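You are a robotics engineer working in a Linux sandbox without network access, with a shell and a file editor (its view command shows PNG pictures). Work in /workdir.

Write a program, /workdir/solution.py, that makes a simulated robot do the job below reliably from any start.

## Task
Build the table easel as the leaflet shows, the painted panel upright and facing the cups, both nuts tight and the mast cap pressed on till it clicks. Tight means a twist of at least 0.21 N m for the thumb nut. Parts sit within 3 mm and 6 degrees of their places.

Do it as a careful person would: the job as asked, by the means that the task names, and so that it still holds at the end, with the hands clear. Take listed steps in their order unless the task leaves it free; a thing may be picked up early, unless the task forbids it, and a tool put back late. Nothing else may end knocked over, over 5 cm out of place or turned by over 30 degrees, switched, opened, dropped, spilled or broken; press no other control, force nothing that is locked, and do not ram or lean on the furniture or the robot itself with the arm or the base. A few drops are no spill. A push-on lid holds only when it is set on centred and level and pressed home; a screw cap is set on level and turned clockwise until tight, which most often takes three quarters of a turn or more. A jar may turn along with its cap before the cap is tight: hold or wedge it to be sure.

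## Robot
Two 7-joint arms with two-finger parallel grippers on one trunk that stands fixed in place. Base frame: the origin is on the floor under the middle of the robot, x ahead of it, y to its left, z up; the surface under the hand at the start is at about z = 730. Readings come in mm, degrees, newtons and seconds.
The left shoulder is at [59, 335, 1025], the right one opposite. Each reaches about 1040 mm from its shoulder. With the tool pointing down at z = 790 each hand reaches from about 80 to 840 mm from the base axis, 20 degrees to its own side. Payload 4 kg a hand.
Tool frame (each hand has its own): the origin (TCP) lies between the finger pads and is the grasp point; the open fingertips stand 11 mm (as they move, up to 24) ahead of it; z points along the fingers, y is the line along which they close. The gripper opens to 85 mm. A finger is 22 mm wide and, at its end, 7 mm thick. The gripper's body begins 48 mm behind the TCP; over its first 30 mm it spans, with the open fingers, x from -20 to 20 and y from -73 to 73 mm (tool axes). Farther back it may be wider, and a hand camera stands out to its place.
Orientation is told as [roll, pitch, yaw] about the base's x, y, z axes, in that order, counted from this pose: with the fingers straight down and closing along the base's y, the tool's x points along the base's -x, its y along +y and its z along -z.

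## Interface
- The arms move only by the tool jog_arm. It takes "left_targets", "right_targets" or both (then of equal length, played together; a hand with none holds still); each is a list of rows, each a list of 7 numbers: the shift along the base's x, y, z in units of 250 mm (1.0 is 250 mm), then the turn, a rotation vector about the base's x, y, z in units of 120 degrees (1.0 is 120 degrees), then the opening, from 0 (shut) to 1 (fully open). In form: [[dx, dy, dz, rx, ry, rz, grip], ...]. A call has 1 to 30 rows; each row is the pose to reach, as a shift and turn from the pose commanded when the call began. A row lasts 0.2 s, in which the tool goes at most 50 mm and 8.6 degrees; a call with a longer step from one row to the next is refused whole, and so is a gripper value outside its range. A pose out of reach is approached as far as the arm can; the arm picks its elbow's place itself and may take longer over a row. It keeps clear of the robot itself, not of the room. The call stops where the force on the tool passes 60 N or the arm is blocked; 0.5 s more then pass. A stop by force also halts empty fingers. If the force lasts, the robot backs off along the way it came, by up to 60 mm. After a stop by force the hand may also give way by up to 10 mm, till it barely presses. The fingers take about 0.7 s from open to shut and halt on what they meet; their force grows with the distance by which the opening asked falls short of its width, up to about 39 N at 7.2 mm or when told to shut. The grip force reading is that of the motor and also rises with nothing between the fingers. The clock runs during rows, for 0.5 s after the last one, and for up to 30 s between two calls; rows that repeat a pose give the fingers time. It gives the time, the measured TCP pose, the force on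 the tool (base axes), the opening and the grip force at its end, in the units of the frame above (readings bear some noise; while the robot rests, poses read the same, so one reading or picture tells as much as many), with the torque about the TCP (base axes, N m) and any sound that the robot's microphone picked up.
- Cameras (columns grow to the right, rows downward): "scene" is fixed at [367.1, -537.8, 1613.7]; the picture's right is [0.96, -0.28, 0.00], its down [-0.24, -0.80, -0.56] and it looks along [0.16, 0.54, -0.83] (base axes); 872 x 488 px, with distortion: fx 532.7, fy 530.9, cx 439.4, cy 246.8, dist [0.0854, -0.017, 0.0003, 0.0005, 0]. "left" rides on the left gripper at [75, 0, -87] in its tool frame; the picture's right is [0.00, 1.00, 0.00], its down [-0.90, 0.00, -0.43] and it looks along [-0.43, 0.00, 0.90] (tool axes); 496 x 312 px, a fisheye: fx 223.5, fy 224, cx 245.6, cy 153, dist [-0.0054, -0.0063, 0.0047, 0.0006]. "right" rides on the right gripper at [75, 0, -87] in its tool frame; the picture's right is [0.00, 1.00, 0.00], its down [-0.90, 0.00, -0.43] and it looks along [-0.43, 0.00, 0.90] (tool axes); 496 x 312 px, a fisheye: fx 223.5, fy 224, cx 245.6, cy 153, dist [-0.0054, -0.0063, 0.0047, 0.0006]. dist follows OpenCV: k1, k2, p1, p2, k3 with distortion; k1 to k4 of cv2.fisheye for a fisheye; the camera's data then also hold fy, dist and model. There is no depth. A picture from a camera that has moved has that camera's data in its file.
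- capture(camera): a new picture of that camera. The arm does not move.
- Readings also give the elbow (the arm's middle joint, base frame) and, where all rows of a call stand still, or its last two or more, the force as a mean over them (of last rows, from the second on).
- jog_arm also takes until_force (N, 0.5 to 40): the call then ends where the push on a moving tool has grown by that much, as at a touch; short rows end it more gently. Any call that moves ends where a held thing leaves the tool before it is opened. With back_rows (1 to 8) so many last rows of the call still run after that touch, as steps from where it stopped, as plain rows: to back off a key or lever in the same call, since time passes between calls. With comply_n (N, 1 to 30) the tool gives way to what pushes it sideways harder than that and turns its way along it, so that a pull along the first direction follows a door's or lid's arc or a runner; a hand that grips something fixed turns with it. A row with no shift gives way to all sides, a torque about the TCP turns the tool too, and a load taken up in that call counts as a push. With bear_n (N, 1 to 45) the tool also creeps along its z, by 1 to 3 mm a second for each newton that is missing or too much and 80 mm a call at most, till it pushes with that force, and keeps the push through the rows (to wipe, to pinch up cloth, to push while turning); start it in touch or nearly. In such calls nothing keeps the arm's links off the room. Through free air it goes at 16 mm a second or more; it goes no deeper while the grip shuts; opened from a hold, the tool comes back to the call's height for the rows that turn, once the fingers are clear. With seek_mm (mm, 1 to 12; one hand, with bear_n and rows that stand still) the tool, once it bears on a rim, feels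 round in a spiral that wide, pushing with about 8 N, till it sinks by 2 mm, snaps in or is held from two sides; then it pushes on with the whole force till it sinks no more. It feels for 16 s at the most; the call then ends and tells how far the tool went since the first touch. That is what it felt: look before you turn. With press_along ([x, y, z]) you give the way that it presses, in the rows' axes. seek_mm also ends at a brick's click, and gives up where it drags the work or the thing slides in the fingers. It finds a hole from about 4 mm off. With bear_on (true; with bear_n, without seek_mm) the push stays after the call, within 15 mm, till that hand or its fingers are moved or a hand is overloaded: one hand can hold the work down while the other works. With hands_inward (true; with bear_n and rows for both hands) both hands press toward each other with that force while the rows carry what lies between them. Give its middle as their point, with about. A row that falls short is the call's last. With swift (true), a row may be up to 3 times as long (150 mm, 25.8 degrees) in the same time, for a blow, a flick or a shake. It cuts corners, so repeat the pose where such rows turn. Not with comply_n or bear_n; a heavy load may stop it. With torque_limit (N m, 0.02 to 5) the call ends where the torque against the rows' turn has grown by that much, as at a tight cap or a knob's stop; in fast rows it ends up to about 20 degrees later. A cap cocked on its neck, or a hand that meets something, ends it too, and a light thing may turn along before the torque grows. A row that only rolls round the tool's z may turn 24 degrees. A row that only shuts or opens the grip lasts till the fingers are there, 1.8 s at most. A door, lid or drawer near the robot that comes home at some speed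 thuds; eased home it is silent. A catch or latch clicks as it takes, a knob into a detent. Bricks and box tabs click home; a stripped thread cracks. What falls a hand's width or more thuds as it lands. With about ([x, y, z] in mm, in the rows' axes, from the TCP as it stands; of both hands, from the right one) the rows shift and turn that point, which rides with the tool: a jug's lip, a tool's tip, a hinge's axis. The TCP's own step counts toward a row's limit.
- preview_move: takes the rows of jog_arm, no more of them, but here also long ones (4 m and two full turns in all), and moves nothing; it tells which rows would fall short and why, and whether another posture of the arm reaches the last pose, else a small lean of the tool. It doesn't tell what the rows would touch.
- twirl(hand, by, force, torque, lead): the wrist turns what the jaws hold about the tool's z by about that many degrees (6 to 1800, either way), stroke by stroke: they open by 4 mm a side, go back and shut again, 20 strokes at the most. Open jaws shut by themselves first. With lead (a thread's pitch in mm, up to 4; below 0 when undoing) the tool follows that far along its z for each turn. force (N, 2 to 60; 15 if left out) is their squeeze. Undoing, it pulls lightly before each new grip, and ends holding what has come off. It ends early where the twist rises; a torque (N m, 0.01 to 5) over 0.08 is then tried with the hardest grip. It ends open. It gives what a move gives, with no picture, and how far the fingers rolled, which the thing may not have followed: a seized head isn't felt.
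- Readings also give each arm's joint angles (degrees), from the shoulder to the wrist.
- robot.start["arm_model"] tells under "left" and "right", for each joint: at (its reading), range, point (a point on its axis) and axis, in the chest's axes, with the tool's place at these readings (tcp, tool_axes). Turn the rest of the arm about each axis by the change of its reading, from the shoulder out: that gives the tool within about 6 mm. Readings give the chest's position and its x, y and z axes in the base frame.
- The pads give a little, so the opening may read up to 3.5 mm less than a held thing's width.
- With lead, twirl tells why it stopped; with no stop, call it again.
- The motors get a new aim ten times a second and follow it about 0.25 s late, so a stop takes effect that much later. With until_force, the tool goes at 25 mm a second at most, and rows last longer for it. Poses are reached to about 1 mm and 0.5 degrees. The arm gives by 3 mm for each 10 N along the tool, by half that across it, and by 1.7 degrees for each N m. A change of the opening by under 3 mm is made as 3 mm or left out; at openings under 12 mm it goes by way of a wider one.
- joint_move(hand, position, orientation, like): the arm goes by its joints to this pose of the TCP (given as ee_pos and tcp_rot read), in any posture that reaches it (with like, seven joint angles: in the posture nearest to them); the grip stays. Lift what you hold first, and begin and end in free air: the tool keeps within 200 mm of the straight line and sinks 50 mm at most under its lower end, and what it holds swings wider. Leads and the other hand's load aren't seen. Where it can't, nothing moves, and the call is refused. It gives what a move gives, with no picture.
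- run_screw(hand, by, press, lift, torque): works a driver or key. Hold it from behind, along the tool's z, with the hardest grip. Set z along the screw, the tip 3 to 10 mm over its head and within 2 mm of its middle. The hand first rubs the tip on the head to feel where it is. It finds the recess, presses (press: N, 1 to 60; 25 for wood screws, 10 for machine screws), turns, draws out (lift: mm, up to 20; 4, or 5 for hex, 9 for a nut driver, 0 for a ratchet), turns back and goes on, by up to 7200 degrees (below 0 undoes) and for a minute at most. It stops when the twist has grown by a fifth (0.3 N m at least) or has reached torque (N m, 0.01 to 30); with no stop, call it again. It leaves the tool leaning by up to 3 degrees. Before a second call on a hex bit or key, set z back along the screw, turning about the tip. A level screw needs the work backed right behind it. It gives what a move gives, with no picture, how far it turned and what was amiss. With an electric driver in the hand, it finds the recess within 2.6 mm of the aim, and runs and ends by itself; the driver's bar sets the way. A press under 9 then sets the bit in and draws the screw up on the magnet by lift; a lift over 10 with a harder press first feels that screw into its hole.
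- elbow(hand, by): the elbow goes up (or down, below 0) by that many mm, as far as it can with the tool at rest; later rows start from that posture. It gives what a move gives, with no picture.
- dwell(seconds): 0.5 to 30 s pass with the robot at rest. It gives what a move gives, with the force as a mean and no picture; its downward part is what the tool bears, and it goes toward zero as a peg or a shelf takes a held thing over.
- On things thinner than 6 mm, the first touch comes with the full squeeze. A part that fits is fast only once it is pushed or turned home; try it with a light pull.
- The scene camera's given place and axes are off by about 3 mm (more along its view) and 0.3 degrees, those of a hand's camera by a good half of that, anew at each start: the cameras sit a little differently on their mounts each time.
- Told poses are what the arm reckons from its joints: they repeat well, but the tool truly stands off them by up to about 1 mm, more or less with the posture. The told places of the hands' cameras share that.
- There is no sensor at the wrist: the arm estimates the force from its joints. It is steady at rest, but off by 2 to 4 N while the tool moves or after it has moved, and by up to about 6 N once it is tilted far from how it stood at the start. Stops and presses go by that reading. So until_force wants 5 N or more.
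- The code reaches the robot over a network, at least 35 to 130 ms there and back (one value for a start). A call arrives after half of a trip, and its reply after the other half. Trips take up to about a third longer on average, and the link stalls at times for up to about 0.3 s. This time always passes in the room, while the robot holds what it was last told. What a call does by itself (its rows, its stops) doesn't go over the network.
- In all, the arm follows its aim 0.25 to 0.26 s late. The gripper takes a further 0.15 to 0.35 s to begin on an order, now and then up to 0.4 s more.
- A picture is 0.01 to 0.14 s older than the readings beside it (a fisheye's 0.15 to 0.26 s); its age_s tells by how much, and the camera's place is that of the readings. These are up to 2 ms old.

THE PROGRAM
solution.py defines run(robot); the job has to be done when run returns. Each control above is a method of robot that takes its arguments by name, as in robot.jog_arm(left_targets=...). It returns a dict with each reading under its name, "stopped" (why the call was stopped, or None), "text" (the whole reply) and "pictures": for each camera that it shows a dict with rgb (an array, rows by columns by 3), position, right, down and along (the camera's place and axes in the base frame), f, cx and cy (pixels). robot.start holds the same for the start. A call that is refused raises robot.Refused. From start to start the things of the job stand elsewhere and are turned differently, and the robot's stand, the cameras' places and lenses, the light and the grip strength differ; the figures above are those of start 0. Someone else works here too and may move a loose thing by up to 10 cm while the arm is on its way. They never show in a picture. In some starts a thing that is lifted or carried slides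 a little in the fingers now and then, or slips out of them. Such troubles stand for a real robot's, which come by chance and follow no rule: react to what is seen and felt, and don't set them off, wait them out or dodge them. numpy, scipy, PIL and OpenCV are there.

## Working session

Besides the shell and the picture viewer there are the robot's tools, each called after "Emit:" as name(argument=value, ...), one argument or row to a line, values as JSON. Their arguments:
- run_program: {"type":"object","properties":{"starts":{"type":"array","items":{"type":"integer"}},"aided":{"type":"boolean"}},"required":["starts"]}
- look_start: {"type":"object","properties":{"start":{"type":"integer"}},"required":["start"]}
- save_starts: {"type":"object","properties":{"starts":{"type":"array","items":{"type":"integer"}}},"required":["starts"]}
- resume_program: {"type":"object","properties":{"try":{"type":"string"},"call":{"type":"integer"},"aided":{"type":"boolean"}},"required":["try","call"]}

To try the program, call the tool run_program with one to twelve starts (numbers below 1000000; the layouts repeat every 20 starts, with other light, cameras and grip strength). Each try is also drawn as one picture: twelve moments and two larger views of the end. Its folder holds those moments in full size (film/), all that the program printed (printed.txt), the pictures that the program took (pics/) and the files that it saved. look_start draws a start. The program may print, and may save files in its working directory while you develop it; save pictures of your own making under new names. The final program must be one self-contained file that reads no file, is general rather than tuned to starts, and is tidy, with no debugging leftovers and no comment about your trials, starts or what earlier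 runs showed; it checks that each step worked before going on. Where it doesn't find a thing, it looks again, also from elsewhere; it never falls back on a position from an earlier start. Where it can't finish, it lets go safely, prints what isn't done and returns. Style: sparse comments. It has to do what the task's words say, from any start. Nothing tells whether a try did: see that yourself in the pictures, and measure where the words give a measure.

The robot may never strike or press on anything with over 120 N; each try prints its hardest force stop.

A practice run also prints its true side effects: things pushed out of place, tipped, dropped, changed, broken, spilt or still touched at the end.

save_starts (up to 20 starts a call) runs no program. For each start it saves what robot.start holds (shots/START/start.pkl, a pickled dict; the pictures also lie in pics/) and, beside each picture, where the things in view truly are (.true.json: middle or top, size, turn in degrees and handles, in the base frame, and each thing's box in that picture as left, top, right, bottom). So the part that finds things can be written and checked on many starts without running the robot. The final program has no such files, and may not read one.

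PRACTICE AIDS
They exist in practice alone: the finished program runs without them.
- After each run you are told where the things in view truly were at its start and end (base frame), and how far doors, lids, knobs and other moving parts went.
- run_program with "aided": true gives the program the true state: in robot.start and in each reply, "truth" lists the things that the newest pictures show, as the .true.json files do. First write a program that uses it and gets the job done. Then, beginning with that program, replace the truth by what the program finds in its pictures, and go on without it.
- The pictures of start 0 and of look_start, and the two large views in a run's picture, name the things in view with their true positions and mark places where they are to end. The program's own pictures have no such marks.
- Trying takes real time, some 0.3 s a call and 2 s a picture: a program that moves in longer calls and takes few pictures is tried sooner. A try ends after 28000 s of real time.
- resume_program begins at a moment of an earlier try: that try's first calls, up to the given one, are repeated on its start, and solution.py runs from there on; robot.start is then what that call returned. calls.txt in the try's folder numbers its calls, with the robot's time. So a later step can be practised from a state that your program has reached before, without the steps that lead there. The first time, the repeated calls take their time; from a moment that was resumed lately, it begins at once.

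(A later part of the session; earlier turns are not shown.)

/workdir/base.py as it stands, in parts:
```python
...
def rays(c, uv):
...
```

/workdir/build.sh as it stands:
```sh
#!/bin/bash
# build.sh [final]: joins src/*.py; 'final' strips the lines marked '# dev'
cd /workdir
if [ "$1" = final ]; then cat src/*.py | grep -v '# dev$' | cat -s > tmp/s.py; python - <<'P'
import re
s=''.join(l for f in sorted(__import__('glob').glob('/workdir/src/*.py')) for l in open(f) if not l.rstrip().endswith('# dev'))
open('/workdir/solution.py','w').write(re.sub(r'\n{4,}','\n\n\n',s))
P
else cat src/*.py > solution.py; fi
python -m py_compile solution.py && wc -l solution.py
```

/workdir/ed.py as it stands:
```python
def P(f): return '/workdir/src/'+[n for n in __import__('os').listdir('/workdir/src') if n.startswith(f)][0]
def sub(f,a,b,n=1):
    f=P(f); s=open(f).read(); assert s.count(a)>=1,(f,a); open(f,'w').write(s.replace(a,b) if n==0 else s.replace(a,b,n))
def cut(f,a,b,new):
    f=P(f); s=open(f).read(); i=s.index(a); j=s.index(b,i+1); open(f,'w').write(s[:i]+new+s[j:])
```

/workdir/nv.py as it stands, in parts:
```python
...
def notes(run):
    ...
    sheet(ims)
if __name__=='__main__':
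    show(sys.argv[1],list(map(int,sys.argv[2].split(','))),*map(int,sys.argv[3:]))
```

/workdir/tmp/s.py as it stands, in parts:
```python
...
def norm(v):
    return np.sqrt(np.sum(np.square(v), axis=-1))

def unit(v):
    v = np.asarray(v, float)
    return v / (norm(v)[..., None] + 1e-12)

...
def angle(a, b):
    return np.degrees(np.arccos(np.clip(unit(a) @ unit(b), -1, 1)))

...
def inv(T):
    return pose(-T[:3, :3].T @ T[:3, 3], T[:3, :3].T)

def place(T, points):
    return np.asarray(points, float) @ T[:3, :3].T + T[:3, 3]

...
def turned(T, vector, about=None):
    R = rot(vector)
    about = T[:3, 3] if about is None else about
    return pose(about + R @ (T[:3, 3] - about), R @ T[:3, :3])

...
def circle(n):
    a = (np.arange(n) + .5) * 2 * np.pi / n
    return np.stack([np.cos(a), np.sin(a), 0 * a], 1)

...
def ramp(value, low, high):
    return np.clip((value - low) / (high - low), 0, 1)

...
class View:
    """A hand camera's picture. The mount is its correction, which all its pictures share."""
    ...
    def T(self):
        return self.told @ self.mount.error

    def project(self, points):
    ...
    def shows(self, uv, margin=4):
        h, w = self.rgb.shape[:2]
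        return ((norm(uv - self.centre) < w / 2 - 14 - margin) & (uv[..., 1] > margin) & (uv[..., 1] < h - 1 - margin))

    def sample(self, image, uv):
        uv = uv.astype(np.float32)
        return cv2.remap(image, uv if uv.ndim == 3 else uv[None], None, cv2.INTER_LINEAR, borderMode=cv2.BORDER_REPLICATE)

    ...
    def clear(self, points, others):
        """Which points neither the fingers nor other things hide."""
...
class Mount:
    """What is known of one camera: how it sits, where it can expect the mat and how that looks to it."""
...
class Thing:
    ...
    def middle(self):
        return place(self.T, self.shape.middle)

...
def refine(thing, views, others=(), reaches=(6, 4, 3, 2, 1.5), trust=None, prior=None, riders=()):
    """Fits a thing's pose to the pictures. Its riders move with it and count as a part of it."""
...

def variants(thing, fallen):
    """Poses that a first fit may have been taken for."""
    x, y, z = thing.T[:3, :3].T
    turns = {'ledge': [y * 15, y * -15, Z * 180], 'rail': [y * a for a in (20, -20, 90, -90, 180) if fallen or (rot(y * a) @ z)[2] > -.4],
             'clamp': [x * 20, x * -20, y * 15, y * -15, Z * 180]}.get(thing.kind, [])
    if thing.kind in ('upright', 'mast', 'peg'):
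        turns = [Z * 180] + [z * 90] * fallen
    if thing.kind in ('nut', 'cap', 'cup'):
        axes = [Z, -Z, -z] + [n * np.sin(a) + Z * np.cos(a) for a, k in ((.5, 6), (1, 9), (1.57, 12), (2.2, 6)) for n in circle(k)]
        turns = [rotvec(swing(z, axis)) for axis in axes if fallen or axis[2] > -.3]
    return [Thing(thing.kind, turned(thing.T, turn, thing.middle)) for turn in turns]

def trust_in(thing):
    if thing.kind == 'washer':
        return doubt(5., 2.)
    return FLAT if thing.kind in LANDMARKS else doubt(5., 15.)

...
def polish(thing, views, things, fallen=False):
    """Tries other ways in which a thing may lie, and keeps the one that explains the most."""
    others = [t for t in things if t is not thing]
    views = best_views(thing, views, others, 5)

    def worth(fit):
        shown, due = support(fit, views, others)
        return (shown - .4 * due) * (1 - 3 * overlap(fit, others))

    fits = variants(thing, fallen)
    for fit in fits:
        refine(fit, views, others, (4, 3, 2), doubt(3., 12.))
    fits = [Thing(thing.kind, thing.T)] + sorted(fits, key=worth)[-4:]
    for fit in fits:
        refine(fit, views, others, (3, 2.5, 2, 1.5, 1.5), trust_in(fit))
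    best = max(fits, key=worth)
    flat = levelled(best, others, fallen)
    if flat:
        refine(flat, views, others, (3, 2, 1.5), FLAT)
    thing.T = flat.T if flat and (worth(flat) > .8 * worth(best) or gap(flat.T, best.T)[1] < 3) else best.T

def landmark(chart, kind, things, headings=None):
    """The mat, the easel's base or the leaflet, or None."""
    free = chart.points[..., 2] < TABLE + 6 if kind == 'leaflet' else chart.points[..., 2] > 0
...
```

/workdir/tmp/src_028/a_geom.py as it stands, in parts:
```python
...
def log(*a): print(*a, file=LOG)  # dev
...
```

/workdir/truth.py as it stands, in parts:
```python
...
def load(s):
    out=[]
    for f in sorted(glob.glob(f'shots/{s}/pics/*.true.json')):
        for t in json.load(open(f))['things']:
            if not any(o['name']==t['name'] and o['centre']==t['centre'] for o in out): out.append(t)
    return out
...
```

View /workdir/tmp/a.png

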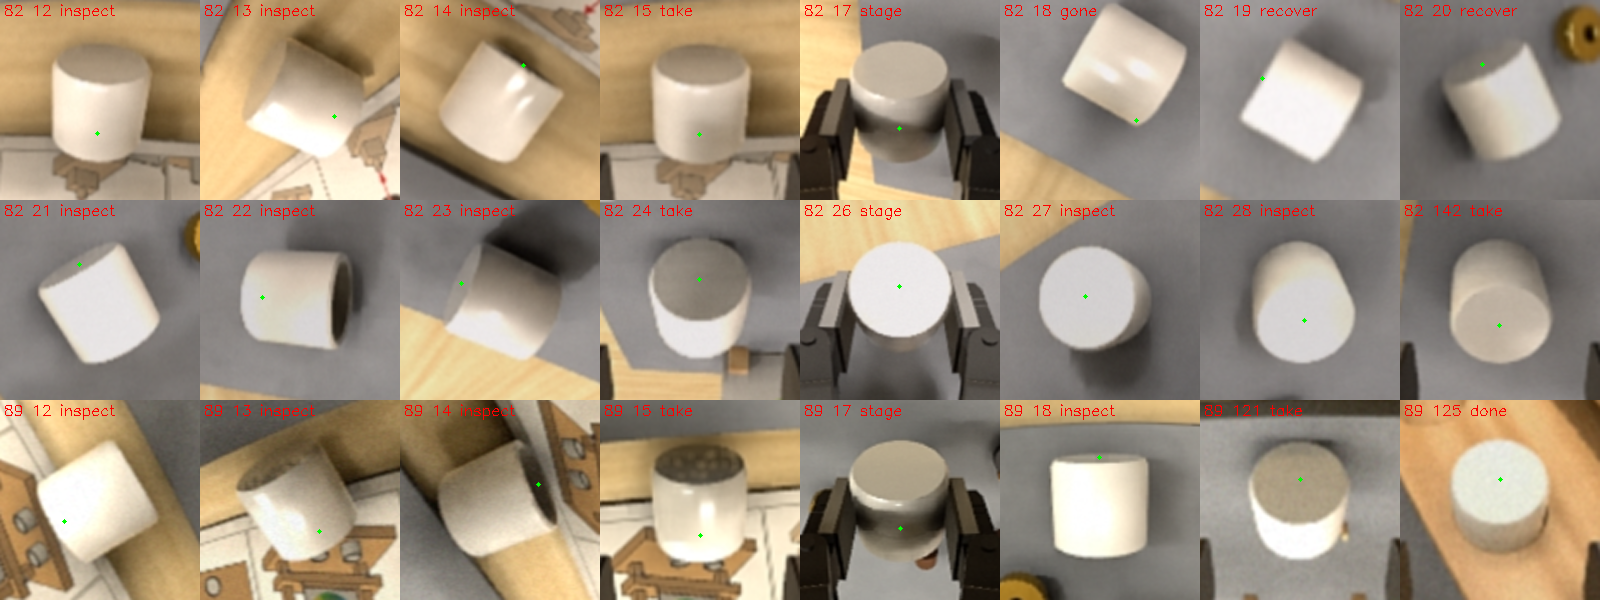

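```bash
cd /workdir && cat > t49.py <<'E'
# collects all noted views of cups and nuts -> tmp/rounds.pkl
from nv import *
out=[]
for d in sorted(glob.glob('runs/02[0-8]_start*')):
    run=os.path.basename(d)
    if not os.path.exists(d+'/notes.pkl'): continue
    last={}
    with open(d+'/notes.pkl','rb') as f:
        while True:
            try: x=pickle.load(f)
            except EOFError: break
            foc=[t for t in x['things'] if t[2]]
            if foc and foc[0][0] in('cup','nut') and x['tag'] not in('gone','not there'): last[x['n']]=x
    out+=[(run,x) for x in last.values()]
for k in('cup','nut'):
    o=[(r,x) for r,x in out if [t for t in x['things'] if t[2]][0][0]==k]; print(k,len(o)); pickle.dump(o,open('tmp/all_%s.pkl'%k,'wb'))
print(sorted({q['tilt'] for r,x in out for q in x['truth'] or [] if 'cup' in q['name'] or 'nut' in q['name']})[-5:])
E
python t49.py; sed -n 120,200p src/d_view.py; grep -n "focus\|things=" nv.py | head -3
```

```text
cup 584
nut 655
[91, 93, 94, 179, 180]
        enter, leave = self.fingers.spans(eye, points)
        free = (leave - enter).max(1, initial=0) < .004
        if len(points):
            sight = unit(points - eye)
            for thing in others:
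                to = thing.middle - eye
                near = (norm(cross(sight, to)) < thing.shape.radius) & free
                if near.any():
                    back = inv(thing.T)
                    free[near] = ~thing.shape.hides(place(back, eye), place(back, points[near] - sight[near] * 1.5))
        return free

    def edges(self, points, across, reach):
        """Offsets (px) along `across` to the nearest strong edges, their strengths, and px per mm."""
        uv = self.project(points)
        step = (self.project(points + across * .25) - uv) * 4
        scale = norm(step)
        n = step / (scale[:, None] + 1e-9)
        offsets = np.arange(-reach - 1.5, reach + 1.6, .5)
        line = uv[:, None] + n[:, None] * offsets[:, None]
        beside = (n[:, ::-1] * [1, -1])[:, None]
        profile = sum(self.sample(self.image, line + beside * k) for k in (-1, 0, 1)) / 3
        slope = norm(profile[:, 4:] - profile[:, :-4]) / 2
        a, b, c = slope[:, :-2], slope[:, 1:-1], slope[:, 2:]
        at = offsets[3:-3]
        worth = np.where((b >= a) & (b > c), np.minimum(b, 10 + b * .3) * np.exp(-.7 * (at / reach) ** 2), 0)
        k, rows = worth.argmax(1), np.arange(len(uv))
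        a, b, c = a[rows, k], b[rows, k], c[rows, k]
        found = at[k] + np.clip(.25 * (a - c) / np.minimum(a - 2 * b + c, -1e-6), -.25, .25)
        return found, np.where(worth[rows, k] > 0, b, 0), scale


class Mount:
    """What is known of one camera: how it sits, where it can expect the mat and how that looks to it."""

    def __init__(self):
        self.error, self.grey = np.eye(4), None
        self.patch = grid((380, 700), (-380, 420), 16, MAT).reshape(-1, 3)


class Thing:
    def __init__(self, kind, T):
        self.kind, self.shape, self.T = kind, SHAPES[kind], T
        self.views, self.checked, self.fallen = [], False, False

    @property
    def middle(self):
        return place(self.T, self.shape.middle)

    def outline(self, view, others=()):
        """The part of the shape's outline that the view should show, in the thing's axes."""
        outline = self.shape.outline(place(inv(self.T), view.T[:3, 3]))
        world = place(self.T, outline[0])
        keep = view.shows(view.project(world))
        keep[keep] = view.clear(world[keep], [t for t in others if t is not self])
        return [column[keep] for column in outline]


def nudged(T, delta, about):
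    return shifted(turned(T, delta[3:], about), delta[:3])


def offset(T, prior, about):
    """The shift of a point (in the thing's axes) and the turn that lead from the prior to T."""
    return np.r_[place(T, about) - place(prior, about), rotvec(T[:3, :3] @ prior[:3, :3].T)]


def leverage(arm):
    """Carries a small shift and turn over to a point that lies `arm` away."""
    lever = np.eye(6)
    lever[:3, 3:] = np.radians(cross(np.eye(3), arm)).T
    return lever


def doubt(shift, turn, R=np.eye(3), pivot=np.zeros(3)):
    """Information matrix from standard deviations along and about the axes R, at a pivot beside a thing's middle."""
    link = np.kron(np.eye(2), R.T) @ leverage(pivot)
    return link.T @ np.diag(np.r_[np.broadcast_to(shift, 3), np.broadcast_to(turn, 3)] ** -2.) @ link


def weighted(view, points, across, numbers, about, reach, step, rough):
13:            v.things=[Thing(k,T) for k,T,_ in d['things']]; v.focus=[t for t,x in zip(v.things,d['things']) if x[2]]
20:        v=pick(V,n); im=draw(v,v.focus+[t for t in v.things if t.kind in extra],crop=v.focus[:1],others=v.things,pad=pad,size=size).copy()
```

```bash
cd /workdir && cat > t50.py <<'E'
from nv import *
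def mk(d):
    focal,centre,bend,told,err,grey=d['cam']; m=Mount(); m.grey=grey
    pic=dict(rgb=cv2.imdecode(d['png'],1),f=focal[0],fy=focal[1],cx=centre[0],cy=centre[1],dist=bend,position=told[:3,3],right=told[:3,0],down=told[:3,1],along=told[:3,2])
    v=View(pic,d['tool'],d['width'],m); m.error=err; m.grey=v.grey=grey; v.truth=d['truth']; v.number=d['n']; v.tag=d['tag']
    v.things=[Thing(k,T) for k,T,_ in d['things']]; v.thing=[t for t,x in zip(v.things,d['things']) if x[2]][0]
    tr=[q for q in v.truth or [] if v.thing.kind in q['name']]; q=min(tr,key=lambda q:norm(v.thing.middle-q['centre'])) if tr else None
    v.tilt=q['tilt'] if q and norm(v.thing.middle-q['centre'])<12 else None
    return v
def load(k):
    out=[]
    for r,x in pickle.load(open('tmp/all_%s.pkl'%k,'rb')):
        v=mk(x); v.run=r; yield v
def crop(v,txt,S=110,R=1.3):
    t=v.thing; (x,y),=v.project(t.middle[None]); r=int(t.shape.radius*R*224/norm(t.middle-v.T[:3,3]))
    im=cv2.resize(cv2.getRectSubPix(v.rgb,(2*r,2*r),(float(x),float(y))),(S,S),interpolation=cv2.INTER_CUBIC)[...,::-1].copy()
    cv2.putText(im,txt,(2,11),0,.4,(0,0,255),1); return im
def out(ims,C=14):
    ims=list(ims)
    while len(ims)%C: ims.append(ims[0]*0)
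    cv2.imwrite('tmp/a.png',np.vstack([np.hstack(ims[i:i+C]) for i in range(0,len(ims),C)]))
def blank(cup,view,thr=.05):
    eye=place(inv(cup.T),view.T[:3,3]); end=Z*34*(eye[2]>17); facing=abs(unit(eye-end)[2])
    radii=np.arange(9,24,.5); rays=circle(24)
    points=place(cup.T,end+rays[:,None]*radii[:,None]); uv=view.project(points)
    ok=view.shows(uv[:,20])&view.clear(points[:,18],()); 
    light=np.log(view.sample(view.image,uv)[...,0]+20)
    step=np.abs(light[:,3:]-light[:,:-3])
    peak=(step[:,1:-1]>thr)&(step[:,1:-1]>=step[:,2:])
    first=np.where(peak.any(1),radii[2:-3][peak.argmax(1)]+.25,23)
    d=(first[:12]+first[12:])[ok[:12]&ok[12:]]
    return facing,(np.median(d) if len(d)>4 else np.nan),eye[2]>17,norm(eye-end)
if __name__=='__main__':
    for k in('cup','nut'):
        for v in load(k):
            if v.tilt is not None and abs(v.tilt-angle(v.thing.T[:3,2],Z))>40: print(k,v.run,v.number,v.tag,v.tilt,round(angle(v.thing.T[:3,2],Z)))
    R=[]
    for v in load('cup'):
        f,d,top,dist=blank(v.thing,v)
        if f>.35 and d==d: R.append((d,f,dist,crop(v,'%.1f %.2f %d'%(d,f,dist)),v.run,v.number,top))
    R.sort(key=lambda r:r[0]); print(np.histogram([r[0] for r in R],np.arange(20,47)))
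    out([r[3] for r in R if r[0]>32.6][-112:])
E
python t50.py
```

```text
cup 020_start2 24 stage 179 2
cup 020_start2 29 inspect 180 0
cup 020_start2 30 take 180 0
cup 020_start2 32 stage 180 0
cup 020_start2 33 inspect 180 0
cup 021_start2 24 stage 179 0
cup 021_start2 25 inspect 180 13
cup 024_start2 132 done 180 0
cup 026_start49 127 done 180 0
cup 026_start62 133 done 180 1
cup 026_start74 141 inspect 0 53
cup 027_start8 21 stage 179 1
nut 027_start18 117 done 179 0
nut 027_start18 118 again 179 0
nut 027_start18 119 tight 180 0
(array([ 0,  0,  8, 17, 37, 45, 96, 74, 51, 39, 31, 46,  0,  1, 10, 35,  9,  7,  5,  3,  0,  0,  0,  0,  0,  0]), array([20, 21, 22, 23, 24, 25, 26, 27, 28, 29, 30, 31, 32, 33, 34, 35, 36, 37, 38, 39, 40, 41, 42, 43, 44, 45, 46]))
```

View /workdir/tmp/a.png

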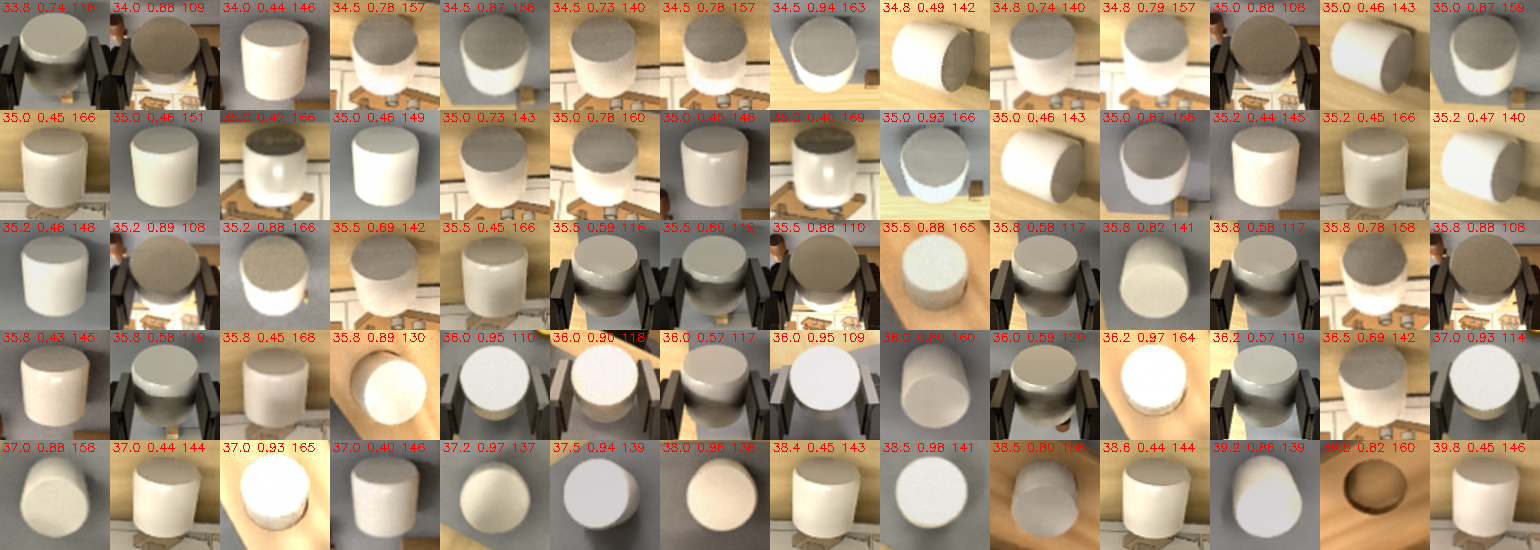

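```bash
cd /workdir && cat > t51.py <<'E'
# audit: last truth of every part in aided runs
from nv import *
import collections
A=collections.defaultdict(list)
for d in sorted(glob.glob('runs/%s_start*'%(sys.argv[1] if sys.argv[1:] else '02[4-7]'))):
    last=[]
    with open(d+'/notes.pkl','rb') as f:
        while True:
            try: x=pickle.load(f)
            except EOFError: break
            if x['tag'] in('review','faced') and x['before'] and len(x['before']['fitted'])==17: last.append(x)
    for x in last[-3:]:
        for q in x['truth'] or []: A[q['name']].append((q['tilt'],d[5:8]+'_'+d.split('start')[1]))
for k,v in A.items():
    c=collections.defaultdict(set)
    for t,r in v: c[t].add(r)
    print(k,{t:(len(r) if len(r)>3 else sorted(r)) for t,r in sorted(c.items())})
E
python t51.py; python - <<'E'
import os; os.chdir('/workdir')
from t50 import *
ims=[]
for v in load('cup'):
    f,d,top,dist=blank(v.thing,v)
    if f>.35 and d<32.6 and (not top or v.thing.T[2,2]<.7 and v.tag=='inspect' or d<24 and v.tilt is None): ims.append(crop(v,'%.1f %.2f %d'%(d,f,top),90))
print(len(ims)); out(ims[:90],18)
E
```

```text
8Traceback (most recent call last):
  File "/workdir/t51.py", line 7, in <module>
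    with open(d+'/notes.pkl','rb') as f:
         ~~~~^^^^^^^^^^^^^^^^^^^^^
FileNotFoundError: [Errno 2] No such file or directory: 'runs/025_start44/notes.pkl'
```

View /workdir/tmp/a.png

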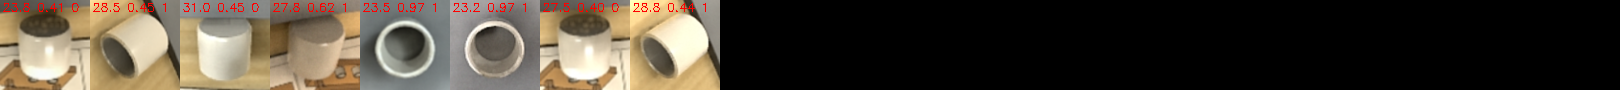

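```bash
cd /workdir && sed -i "s/^    last=\[\]/    last=[]\n    if not os.path.exists(d+'\/notes.pkl'): continue/" t51.py && python t51.py
```

```text
easel upright {0: 35}
thick washer {0: 35, 180: ['027_3']}
white water cup {0: 35, 180: ['024_2', '026_49', '026_62']}
dark peg {90: ['024_15', '025_45'], 91: 33, 92: 31}
grooved ledge {1: 35}
easel cross rail {0: 35}
short mast {0: ['024_15', '025_56', '026_64'], 1: 16, 2: 16}
painted panel {0: ['024_15'], 1: 8, 2: 25, 5: ['026_72']}
panel clamp {4: ['024_15', '025_56', '026_64'], 5: 16, 6: 15, 7: ['026_72']}
thumb nut {0: 35, 180: ['027_18']}
```

```bash
cd /workdir && cat t41.py; python t41.py 026_start62 026_start63 026_start64 026_start66 026_start67 026_start75 026_start76 025_start56 2>&1 | cut -c1-520
```

```text
from nv import *
for r in sys.argv[1:]:
    V=notes(r); print(r); old=None; line=[]
    for v in V:
        g={}
        for q in v.truth or []:
            for k,nm in (('R','easel cross rail'),('M','short mast'),('C','panel clamp'),('K','mast cap'),('P','painted panel')):
                if q['name']==nm or k=='P' and 'panel' in q['name'] and 'clamp' not in q['name']:
                    if q['centre'][2]>870: g[k]='%s%d/%d'%(k,q['centre'][0],q['tilt'])
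        if 'M' in g:
            s=' '.join(g[k] for k in 'RMCKP' if k in g)
            if s!=old: line.append('%s:%s'%(v.tag[:5],s))
            old=s
    print(' | '.join(line))
026_start62
sight:R610/0 M611/17 | sight:R610/0 M601/17 | angle:R611/0 M611/1 | done:R610/0 M610/0 | watch:R610/0 M610/0 P544/0 | sight:R610/0 M610/0 P592/0 | done:R610/0 M610/0 P586/3 | sight:R610/0 M610/0 C633/13 P586/3 | sight:R610/0 M610/0 C598/13 P586/3 | angle:R610/0 M611/1 C600/0 P586/3 | done:R610/0 M611/1 C599/5 P587/2 | done:R610/0 M610/0 C598/4 P587/2 | resea:R610/0 M611/1 C599/5 P587/2
026_start63
sight:R560/0 M555/17 | sight:R560/0 M549/18 | angle:R560/0 M558/0 | sight:R560/0 M549/18 | angle:R560/0 M559/1 | done:R560/0 M560/0 | probe:R559/0 M559/0 | probe:R558/1 M557/1 | done:R560/0 M559/0 | watch:R560/0 M559/0 P494/0 | sight:R560/0 M559/0 P541/0 | done:R560/0 M559/0 P536/3 | sight:R560/0 M559/0 C579/14 P536/3 | sight:R560/0 M559/0 C548/13 P536/3 | angle:R560/0 M560/1 C549/1 P536/3 | done:R560/0 M560/0 C548/4 P537/2 | done:R560/0 M561/1 C548/5 P537/2 | resea:R560/0 M561/2 C549/6 P537/2 | done:R560/0 M561/2 
026_start64
sight:R510/0 M506/17 | sight:R510/0 M501/17 | angle:R510/0 M510/0 | watch:R510/0 M510/0 P443/0 | sight:R510/0 M510/0 P492/0 | done:R510/0 M510/0 P486/3 | sight:R510/0 M510/0 C498/13 P486/3 | sight:R510/0 M510/0 C497/13 P486/3 | angle:R510/0 M510/0 C498/1 P486/3 | done:R510/0 M510/0 C498/4 P487/2 | done:R510/0 M511/0 C498/4 P487/2 | resea:R510/0 M511/1 C498/5 P487/2 | resea:R510/0 M511/1 C499/5 P487/2 | done:R510/0 M511/1 C498/5 P487/2 | faced:R510/0 M510/0 C498/4 P488/1
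026_start66
sight:R560/0 M561/17 | sight:R560/0 M550/17 | angle:R559/0 M559/0 | sight:R560/0 M550/17 | angle:R558/1 M558/1 | done:R560/0 M560/0 | watch:R560/0 M560/0 P495/0 | sight:R560/0 M560/0 P494/0 | sight:R560/0 M560/0 P541/0 | done:R560/0 M560/0 P535/4 | sight:R560/0 M560/0 C578/14 P535/4 | sight:R560/0 M560/0 C547/12 P535/4 | angle:R560/0 M560/0 C548/1 P535/4 | done:R560/0 M561/1 C548/5 P537/2 | inspe:R560/0 M561/1 P537/2 | sight:R560/0 M561/1 C548/5 P537/2 | resea:R560/0 M561/1 C549/5 P537/2
026_start67
sight:R660/0 M641/17 | sight:R660/0 M649/17 | angle:R659/0 M659/1 | done:R660/0 M660/0 | done:R660/0 M659/0 | watch:R660/0 M659/0 P595/0 | sight:R660/0 M659/0 P641/0 | done:R660/0 M659/0 P635/3 | sight:R660/0 M659/0 C678/13 P635/3 | sight:R660/0 M659/0 C647/12 P635/3 | angle:R660/0 M660/1 C649/0 P635/3 | done:R660/0 M660/0 C647/4 P637/2 | done:R660/0 M660/0 C648/4 P637/2 | resea:R660/0 M660/1 C648/5 P637/2 | inspe:R660/0 M660/1 P637/2 | faced:R660/0 M660/1 C648/5 P637/2
026_start75
sight:R611/0 M609/17 | sight:R611/0 M601/17 | angle:R610/0 M611/0 | done:R611/0 M611/0 | done:R610/0 M609/0 | watch:R611/0 M610/0 P544/0 | sight:R611/0 M610/0 P591/1 | done:R610/0 M610/0 P585/3 | sight:R610/0 M610/0 C598/13 P585/3 | angle:R610/0 M611/1 C599/1 P585/3 | done:R610/0 M611/1 C598/5 P587/2 | done:R611/0 M611/1 C599/5 P587/2 | resea:R611/0 M611/1 C599/5 P588/2 | done:R611/0 M611/1 C599/5 P587/2 | done:R610/0 M611/1 C599/5 P587/2
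026_start76
sight:R692/0 M688/17 | sight:R692/0 M682/18 | angle:R692/0 M692/1 | done:R692/0 M693/0 | probe:R692/0 M692/0 | watch:R692/0 M692/0 P627/0 | sight:R692/0 M692/0 P673/0 | done:R692/0 M692/0 P667/3 | sight:R692/0 M692/0 C679/12 P667/3 | sight:R692/0 M692/0 C681/13 P667/3 | angle:R692/0 M693/1 C682/0 P667/3 | done:R692/0 M693/0 C680/4 P669/2 | done:R692/0 M692/0 C680/4 P669/2 | resea:R692/0 M693/1 C680/5 P669/2 | resea:R692/0 M693/1 C681/5 P669/2 | sight:R692/0 M693/1 C680/5 P669/2
025_start56
sight:R694/0 M690/18 | sight:R694/0 M685/18 | angle:R694/0 M694/1 | done:R694/0 M693/0 | probe:R692/0 M692/0 | done:R693/0 M693/0 | sight:R693/0 M693/0 P627/0 | sight:R693/0 M693/0 P676/0 | done:R693/0 M693/0 P669/3 | sight:R693/0 M693/0 C682/13 P669/3 | sight:R693/0 M693/0 C681/13 P669/3 | angle:R693/0 M694/1 C682/0 P669/3 | done:R693/0 M693/0 C681/4 P671/2 | done:R694/0 M694/0 C681/4 P671/2 | faced:R693/0 M693/0 C681/4 P670/2
```

```bash
cd /workdir && grep -n "nut" runs/027_start18/log.txt | cut -c1-150 | sed -n 1,60p | grep -v "sight\|^.*turn" | tail -22; python - <<'E'
import os; os.chdir('/workdir')
from t50 import *
ims=[];oth=[]
for v in load('nut'):
    if v.run=='027_start18' or v.tilt and v.tilt>100: ims.append(crop(v,'%s %d %s %s/%d'%(v.run[-2:],v.number,v.tag[:3],v.tilt,angle(v.thing.T[:3,2],Z)),130))
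print(len(ims)); out(ims[-48:],12)
E
```

```text
207:plan ('nut', -1) left w26.7 [0.  0.  8.5] c13.0 (z[ 0.6  0.  -0.8] x[-0.8 -0.1 -0.6] s469) (z[-0.1 -0.2 -1. ] x[-0.3 -0.9  0.3] s668) [41. 41.]
210:723 take #[95] nut m0.74 e[0.7 0.2 0.3] t51/50 [0.7 0.6 0.3 0.2 0.6 0.2]
217:744 done #[99] nut m0.66 e[0.3 0.2 0. ] t0/0 [ 0.  -0.3  0.   0.   0.   0.1]
232:890 tight #[100] nut m0.57 e[ 0.3  0.2 -0. ] t0/0 2185.7142857142835
233:== ('nut', 1) t=889.5 cpu=178 mem=184
238:902 inspect #[101, 102] nut m0.54 e[ 0.4 -0.2 -0.1] t180/180
241:restage nut right w26.7 [0.  0.  8.5] c18.9 (z[ 0.4 -0.  -0.9] x[-0.9  0.  -0.4] s377) (z[ 0.   0.9 -0.4] x[0.  0.4 0.9] s518) [41. 41.]
244:929 take #[103] nut m0.62 e[-0.2 -0.4 -0.2] t180/180 [-0.6 -0.2 -0.1  0.  -0.1  0. ]
247:939 stage #[105] nut m0.61 e[ 0.3 -0.3 -0.2] t90/90
249:947 inspect #[106] nut m0.49 e[ 5.  -0.3 -0.6] t90/90
251:950 inspect #[106, 107] nut m0.25 e[4.3 1.2 0.7] t92/90
252:plan ('nut', 1) right w26.7 [ 0.  0. 11.] c12.7 (z[-0.4 -0.1 -0.9] x[-0.9 -0.2  0.4] s583) (z[ 0.7  0.7 -0.4] x[-0.3 -0.3 -0.9] s466) [41. 41.]
254:954 not there #[108] nut m0.20 e[4.3 1.2 0.7] t92/90
257:nut (0.65, 0.72, 491, -265, 755, 90, True)
258:966 recover #[109, 110] nut m0.60 e[ 0.   4.  -0.6] t90/90
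261:980 inspect #[111, 112] nut m0.54 e[-0.4  3.7 -0.6] t90/90
262:plan ('nut', 1) right w26.7 [0.  0.  8.5] c12.8 (z[-0.   0.9 -0.5] x[0.1 0.5 0.9] s498) (z[ 0.4  0.2 -0.9] x[-0.8 -0.4 -0.5] s644) [41. 41.]
264:986 take #[113] nut m0.71 e[-0.2  3.6 -0.6] t90/90 [ 0.2 -0.  -0.   0.2 -0.   0.6]
272:1012 done #[117] nut m0.21 e[ 1.9 -0.1 -0.9] t0/179 [ 1.7 -0.1  0.1  0.  -0.  -0.2]
275:1020 again #[118] nut m0.62 e[ 0.2 -0.  -1.1] t0/179
298:1224 tight #[119] nut m0.18 e[-3.8 -0.  -0.1] t0/180 3107.1428571428587
476:1799 review #[193, 194] base m0.73 upright m0.31 e[ 0.9 -0.  -0.1] t0/0 upright m0.44 e[ 0.5 -0.3  0. ] t0/0 peg m0.00 e[ 1.1 -0.1  1. ] t90/91 pe
34
```

View /workdir/tmp/a.png

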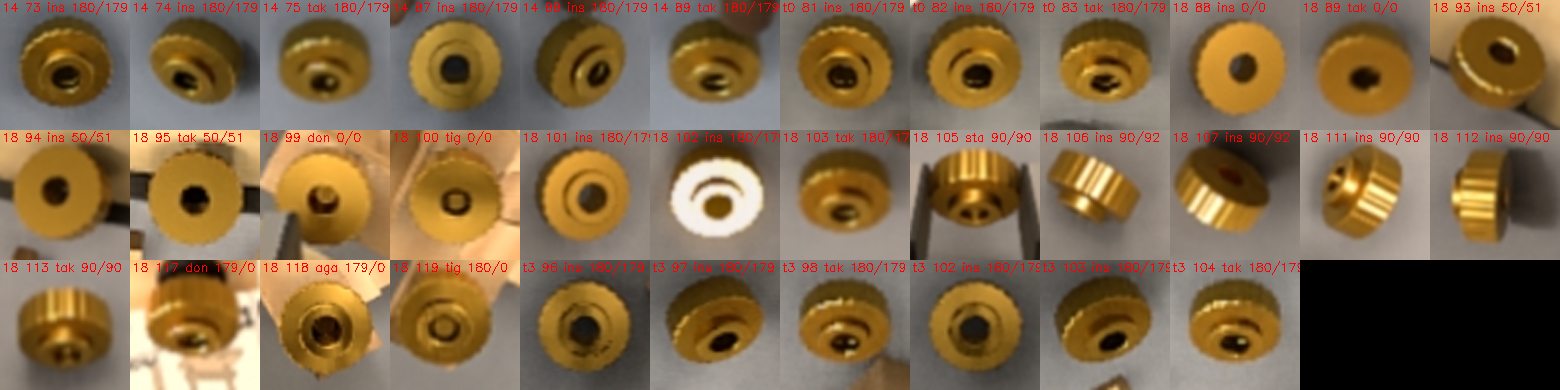

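```bash
cd /workdir && cat > t52.py <<'E'
# polish of nuts/cups from the right and from the reversed pose
from t50 import *
import collections
kind=sys.argv[1]; G=collections.defaultdict(list)
for v in load(kind):
    if v.tag=='inspect': G[v.run,v.thing.T.tobytes()].append(v)
res=collections.Counter()
for (run,_),V in G.items():
    t=V[0].thing; T=t.T.copy(); lying=abs(T[2,2])<.9
    if not lying and T[2,2]>0 and hash(run)%4: continue
    r=[]
    for start in (T,turned(T,T[:3,0]*180,place(T,Z*(9 if kind=='nut' else 17)))):
        t.T=start; polish(t,V,V[0].things,True); r.append(int(angle(t.T[:3,2],T[:3,2])>90))
    t.T=T; res[tuple(r)]+=1
    if any(r): print(run,[v.number for v in V],r,V[0].tilt,round(angle(T[:3,2],Z)),round(openness(t,V),2) if kind=='cup' else '')
print(res)
E
PYTHONHASHSEED=1 python t52.py nut | tail -20; python - <<'E'
import os; os.chdir('/workdir')
from ed import *
sub('e','''def variants(thing, fallen):''','''def upended(thing):
    """The pose of a nut or cup that fills the same place the other way round."""
    return turned(thing.T, thing.T[:3, 0] * 180, place(thing.T, Z * (9 if thing.kind == 'nut' else 17)))

def openness(cup, views):
    """How surely the pictures show a cup's mouth where it is believed to be: below zero for the other end.

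    The bottom is smooth right across, while the mouth has an edge inside its rim.
    """
    total, radii = 0., np.arange(9, 24, .5)
    for view in views:
        eye = place(inv(cup.T), view.T[:3, 3])
        end = Z * 34 * (eye[2] > 17)
        points = place(cup.T, end + circle(24)[:, None] * radii[:, None])
        uv = view.project(points)
        seen = (view.shows(uv[:, 20]) & view.clear(points[:, 18], ())).reshape(2, -1).all(0)
        light = np.log(view.sample(view.image, uv)[..., 0] + 20)
        steps = np.abs(light[:, 3:] - light[:, :-3])
        peaks = (steps[:, :-1] > .05) & (steps[:, :-1] >= steps[:, 1:])
        widths = np.where(peaks.any(1), radii[peaks.argmax(1)] + .75, 23).reshape(2, -1).sum(0)[seen]
        if len(widths) > 4:
            facing = unit(eye - end)[2]
            total += np.sign(facing) * ramp(abs(facing), .42, .72) * np.clip((33 - np.median(widths)) / 2, -1, 1)
    return total

def variants(thing, fallen):''')
sub('e','''    best = max(fits, key=worth)
    flat =''','''    best = max(fits, key=worth)
    if thing.kind == 'nut' and (fallen or best.T[2, 2] < .3):
        twin = Thing('nut', upended(best))
        refine(twin, views, others, (3, 2, 1.5), trust_in(twin))
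        best = max(best, twin, key=worth)
    if thing.kind == 'cup' and openness(best, views) + .25 * best.T[:3, 2] @ thing.T[:3, 2] < 0:
        best.T = upended(best)
    flat =''')
E
./build.sh; PYTHONHASHSEED=1 python t52.py nut | tail -20;  PYTHONHASHSEED=1 python t52.py cup | tail -50
```

```text
020_start14 [73, 74] [0, 1] 180 180 
020_start14 [87, 88] [0, 1] 180 180 
020_start14 [92] [0, 1] 90 90 
021_start11 [72, 73] [0, 1] 90 90 
021_start19 [75, 76] [0, 1] 90 90 
021_start7 [77, 78] [0, 1] 90 90 
024_start7 [66, 67] [0, 1] 90 90 
025_start51 [73, 74] [0, 1] 90 90 
025_start59 [80, 81] [0, 1] 90 90 
026_start67 [65, 66] [0, 1] 90 90 
027_start0 [86] [0, 1] 90 90 
027_start0 [107] [0, 1] 90 90 
027_start18 [106, 107] [0, 1] 90 92 
027_start18 [111, 112] [0, 1] 90 90 
027_start3 [96, 97] [0, 1] 180 180 
027_start3 [102, 103] [0, 1] 180 180 
027_start3 [107] [0, 1] 90 90 
028_start87 [73, 74] [0, 1] None 90 
028_start91 [74, 75] [0, 1] None 90 
Counter({(0, 0): 58, (0, 1): 19})
2707 solution.py
027_start18 [106, 107] [1, 0] 90 92 
027_start18 [111, 112] [1, 1] 90 90 
Counter({(0, 0): 75, (1, 0): 1, (1, 1): 1})
020_start16 [17] [0, 1] 90 90 0.06
020_start2 [12, 13] [0, 1] 90 90 0.08
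020_start2 [20, 21] [0, 1] 90 90 0.0
020_start9 [12, 13] [0, 1] 70 69 0.0
020_start9 [122, 123] [0, 1] 90 90 0.13
021_start10 [134, 135] [0, 1] 90 90 0.19
021_start16 [17] [0, 1] 90 90 0.03
021_start2 [12, 13] [0, 1] 90 90 0.08
021_start2 [20, 21] [0, 1] 90 90 0.0
024_start16 [17] [0, 1] 90 90 0.04
024_start2 [12, 13] [0, 1] 90 90 0.08
024_start2 [17] [0, 1] 90 90 0.0
024_start29 [12, 13, 14] [0, 1] 70 69 0.0
024_start29 [18] [0, 1] 90 90 0.12
024_start29 [128, 129] [0, 1] 90 90 0.09
025_start49 [12, 13] [0, 1] 70 68 0.0
025_start49 [17] [0, 1] 90 90 0.14
025_start50 [131, 132] [0, 1] 90 90 0.18
025_start56 [18] [0, 1] 90 90 0.09
026_start49 [12, 13] [0, 1] 70 70 0.0
026_start49 [17] [0, 1] 90 90 0.14
026_start49 [120, 121, 122] [0, 1] 90 90 0.0
026_start62 [15, 16] [0, 1] 91 90 0.0
026_start62 [20] [0, 1] 90 90 0.0
026_start76 [18] [0, 1] 90 87 0.0
027_start9 [12, 13] [0, 1] 70 69 0.0
027_start9 [166, 167] [0, 1] 90 90 0.13
028_start82 [12, 13, 14] [0, 1] None 90 0.09
028_start82 [21, 22, 23] [0, 1] None 90 0.0
028_start89 [12, 13, 14] [0, 1] None 70 0.0
028_start89 [18] [0, 1] None 90 0.0
028_start89 [127, 128] [0, 1] None 90 0.06
028_start90 [132, 133] [0, 1] None 90 0.0
028_start90 [137, 138] [0, 1] None 90 0.0
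Counter({(0, 0): 52, (0, 1): 34})
```

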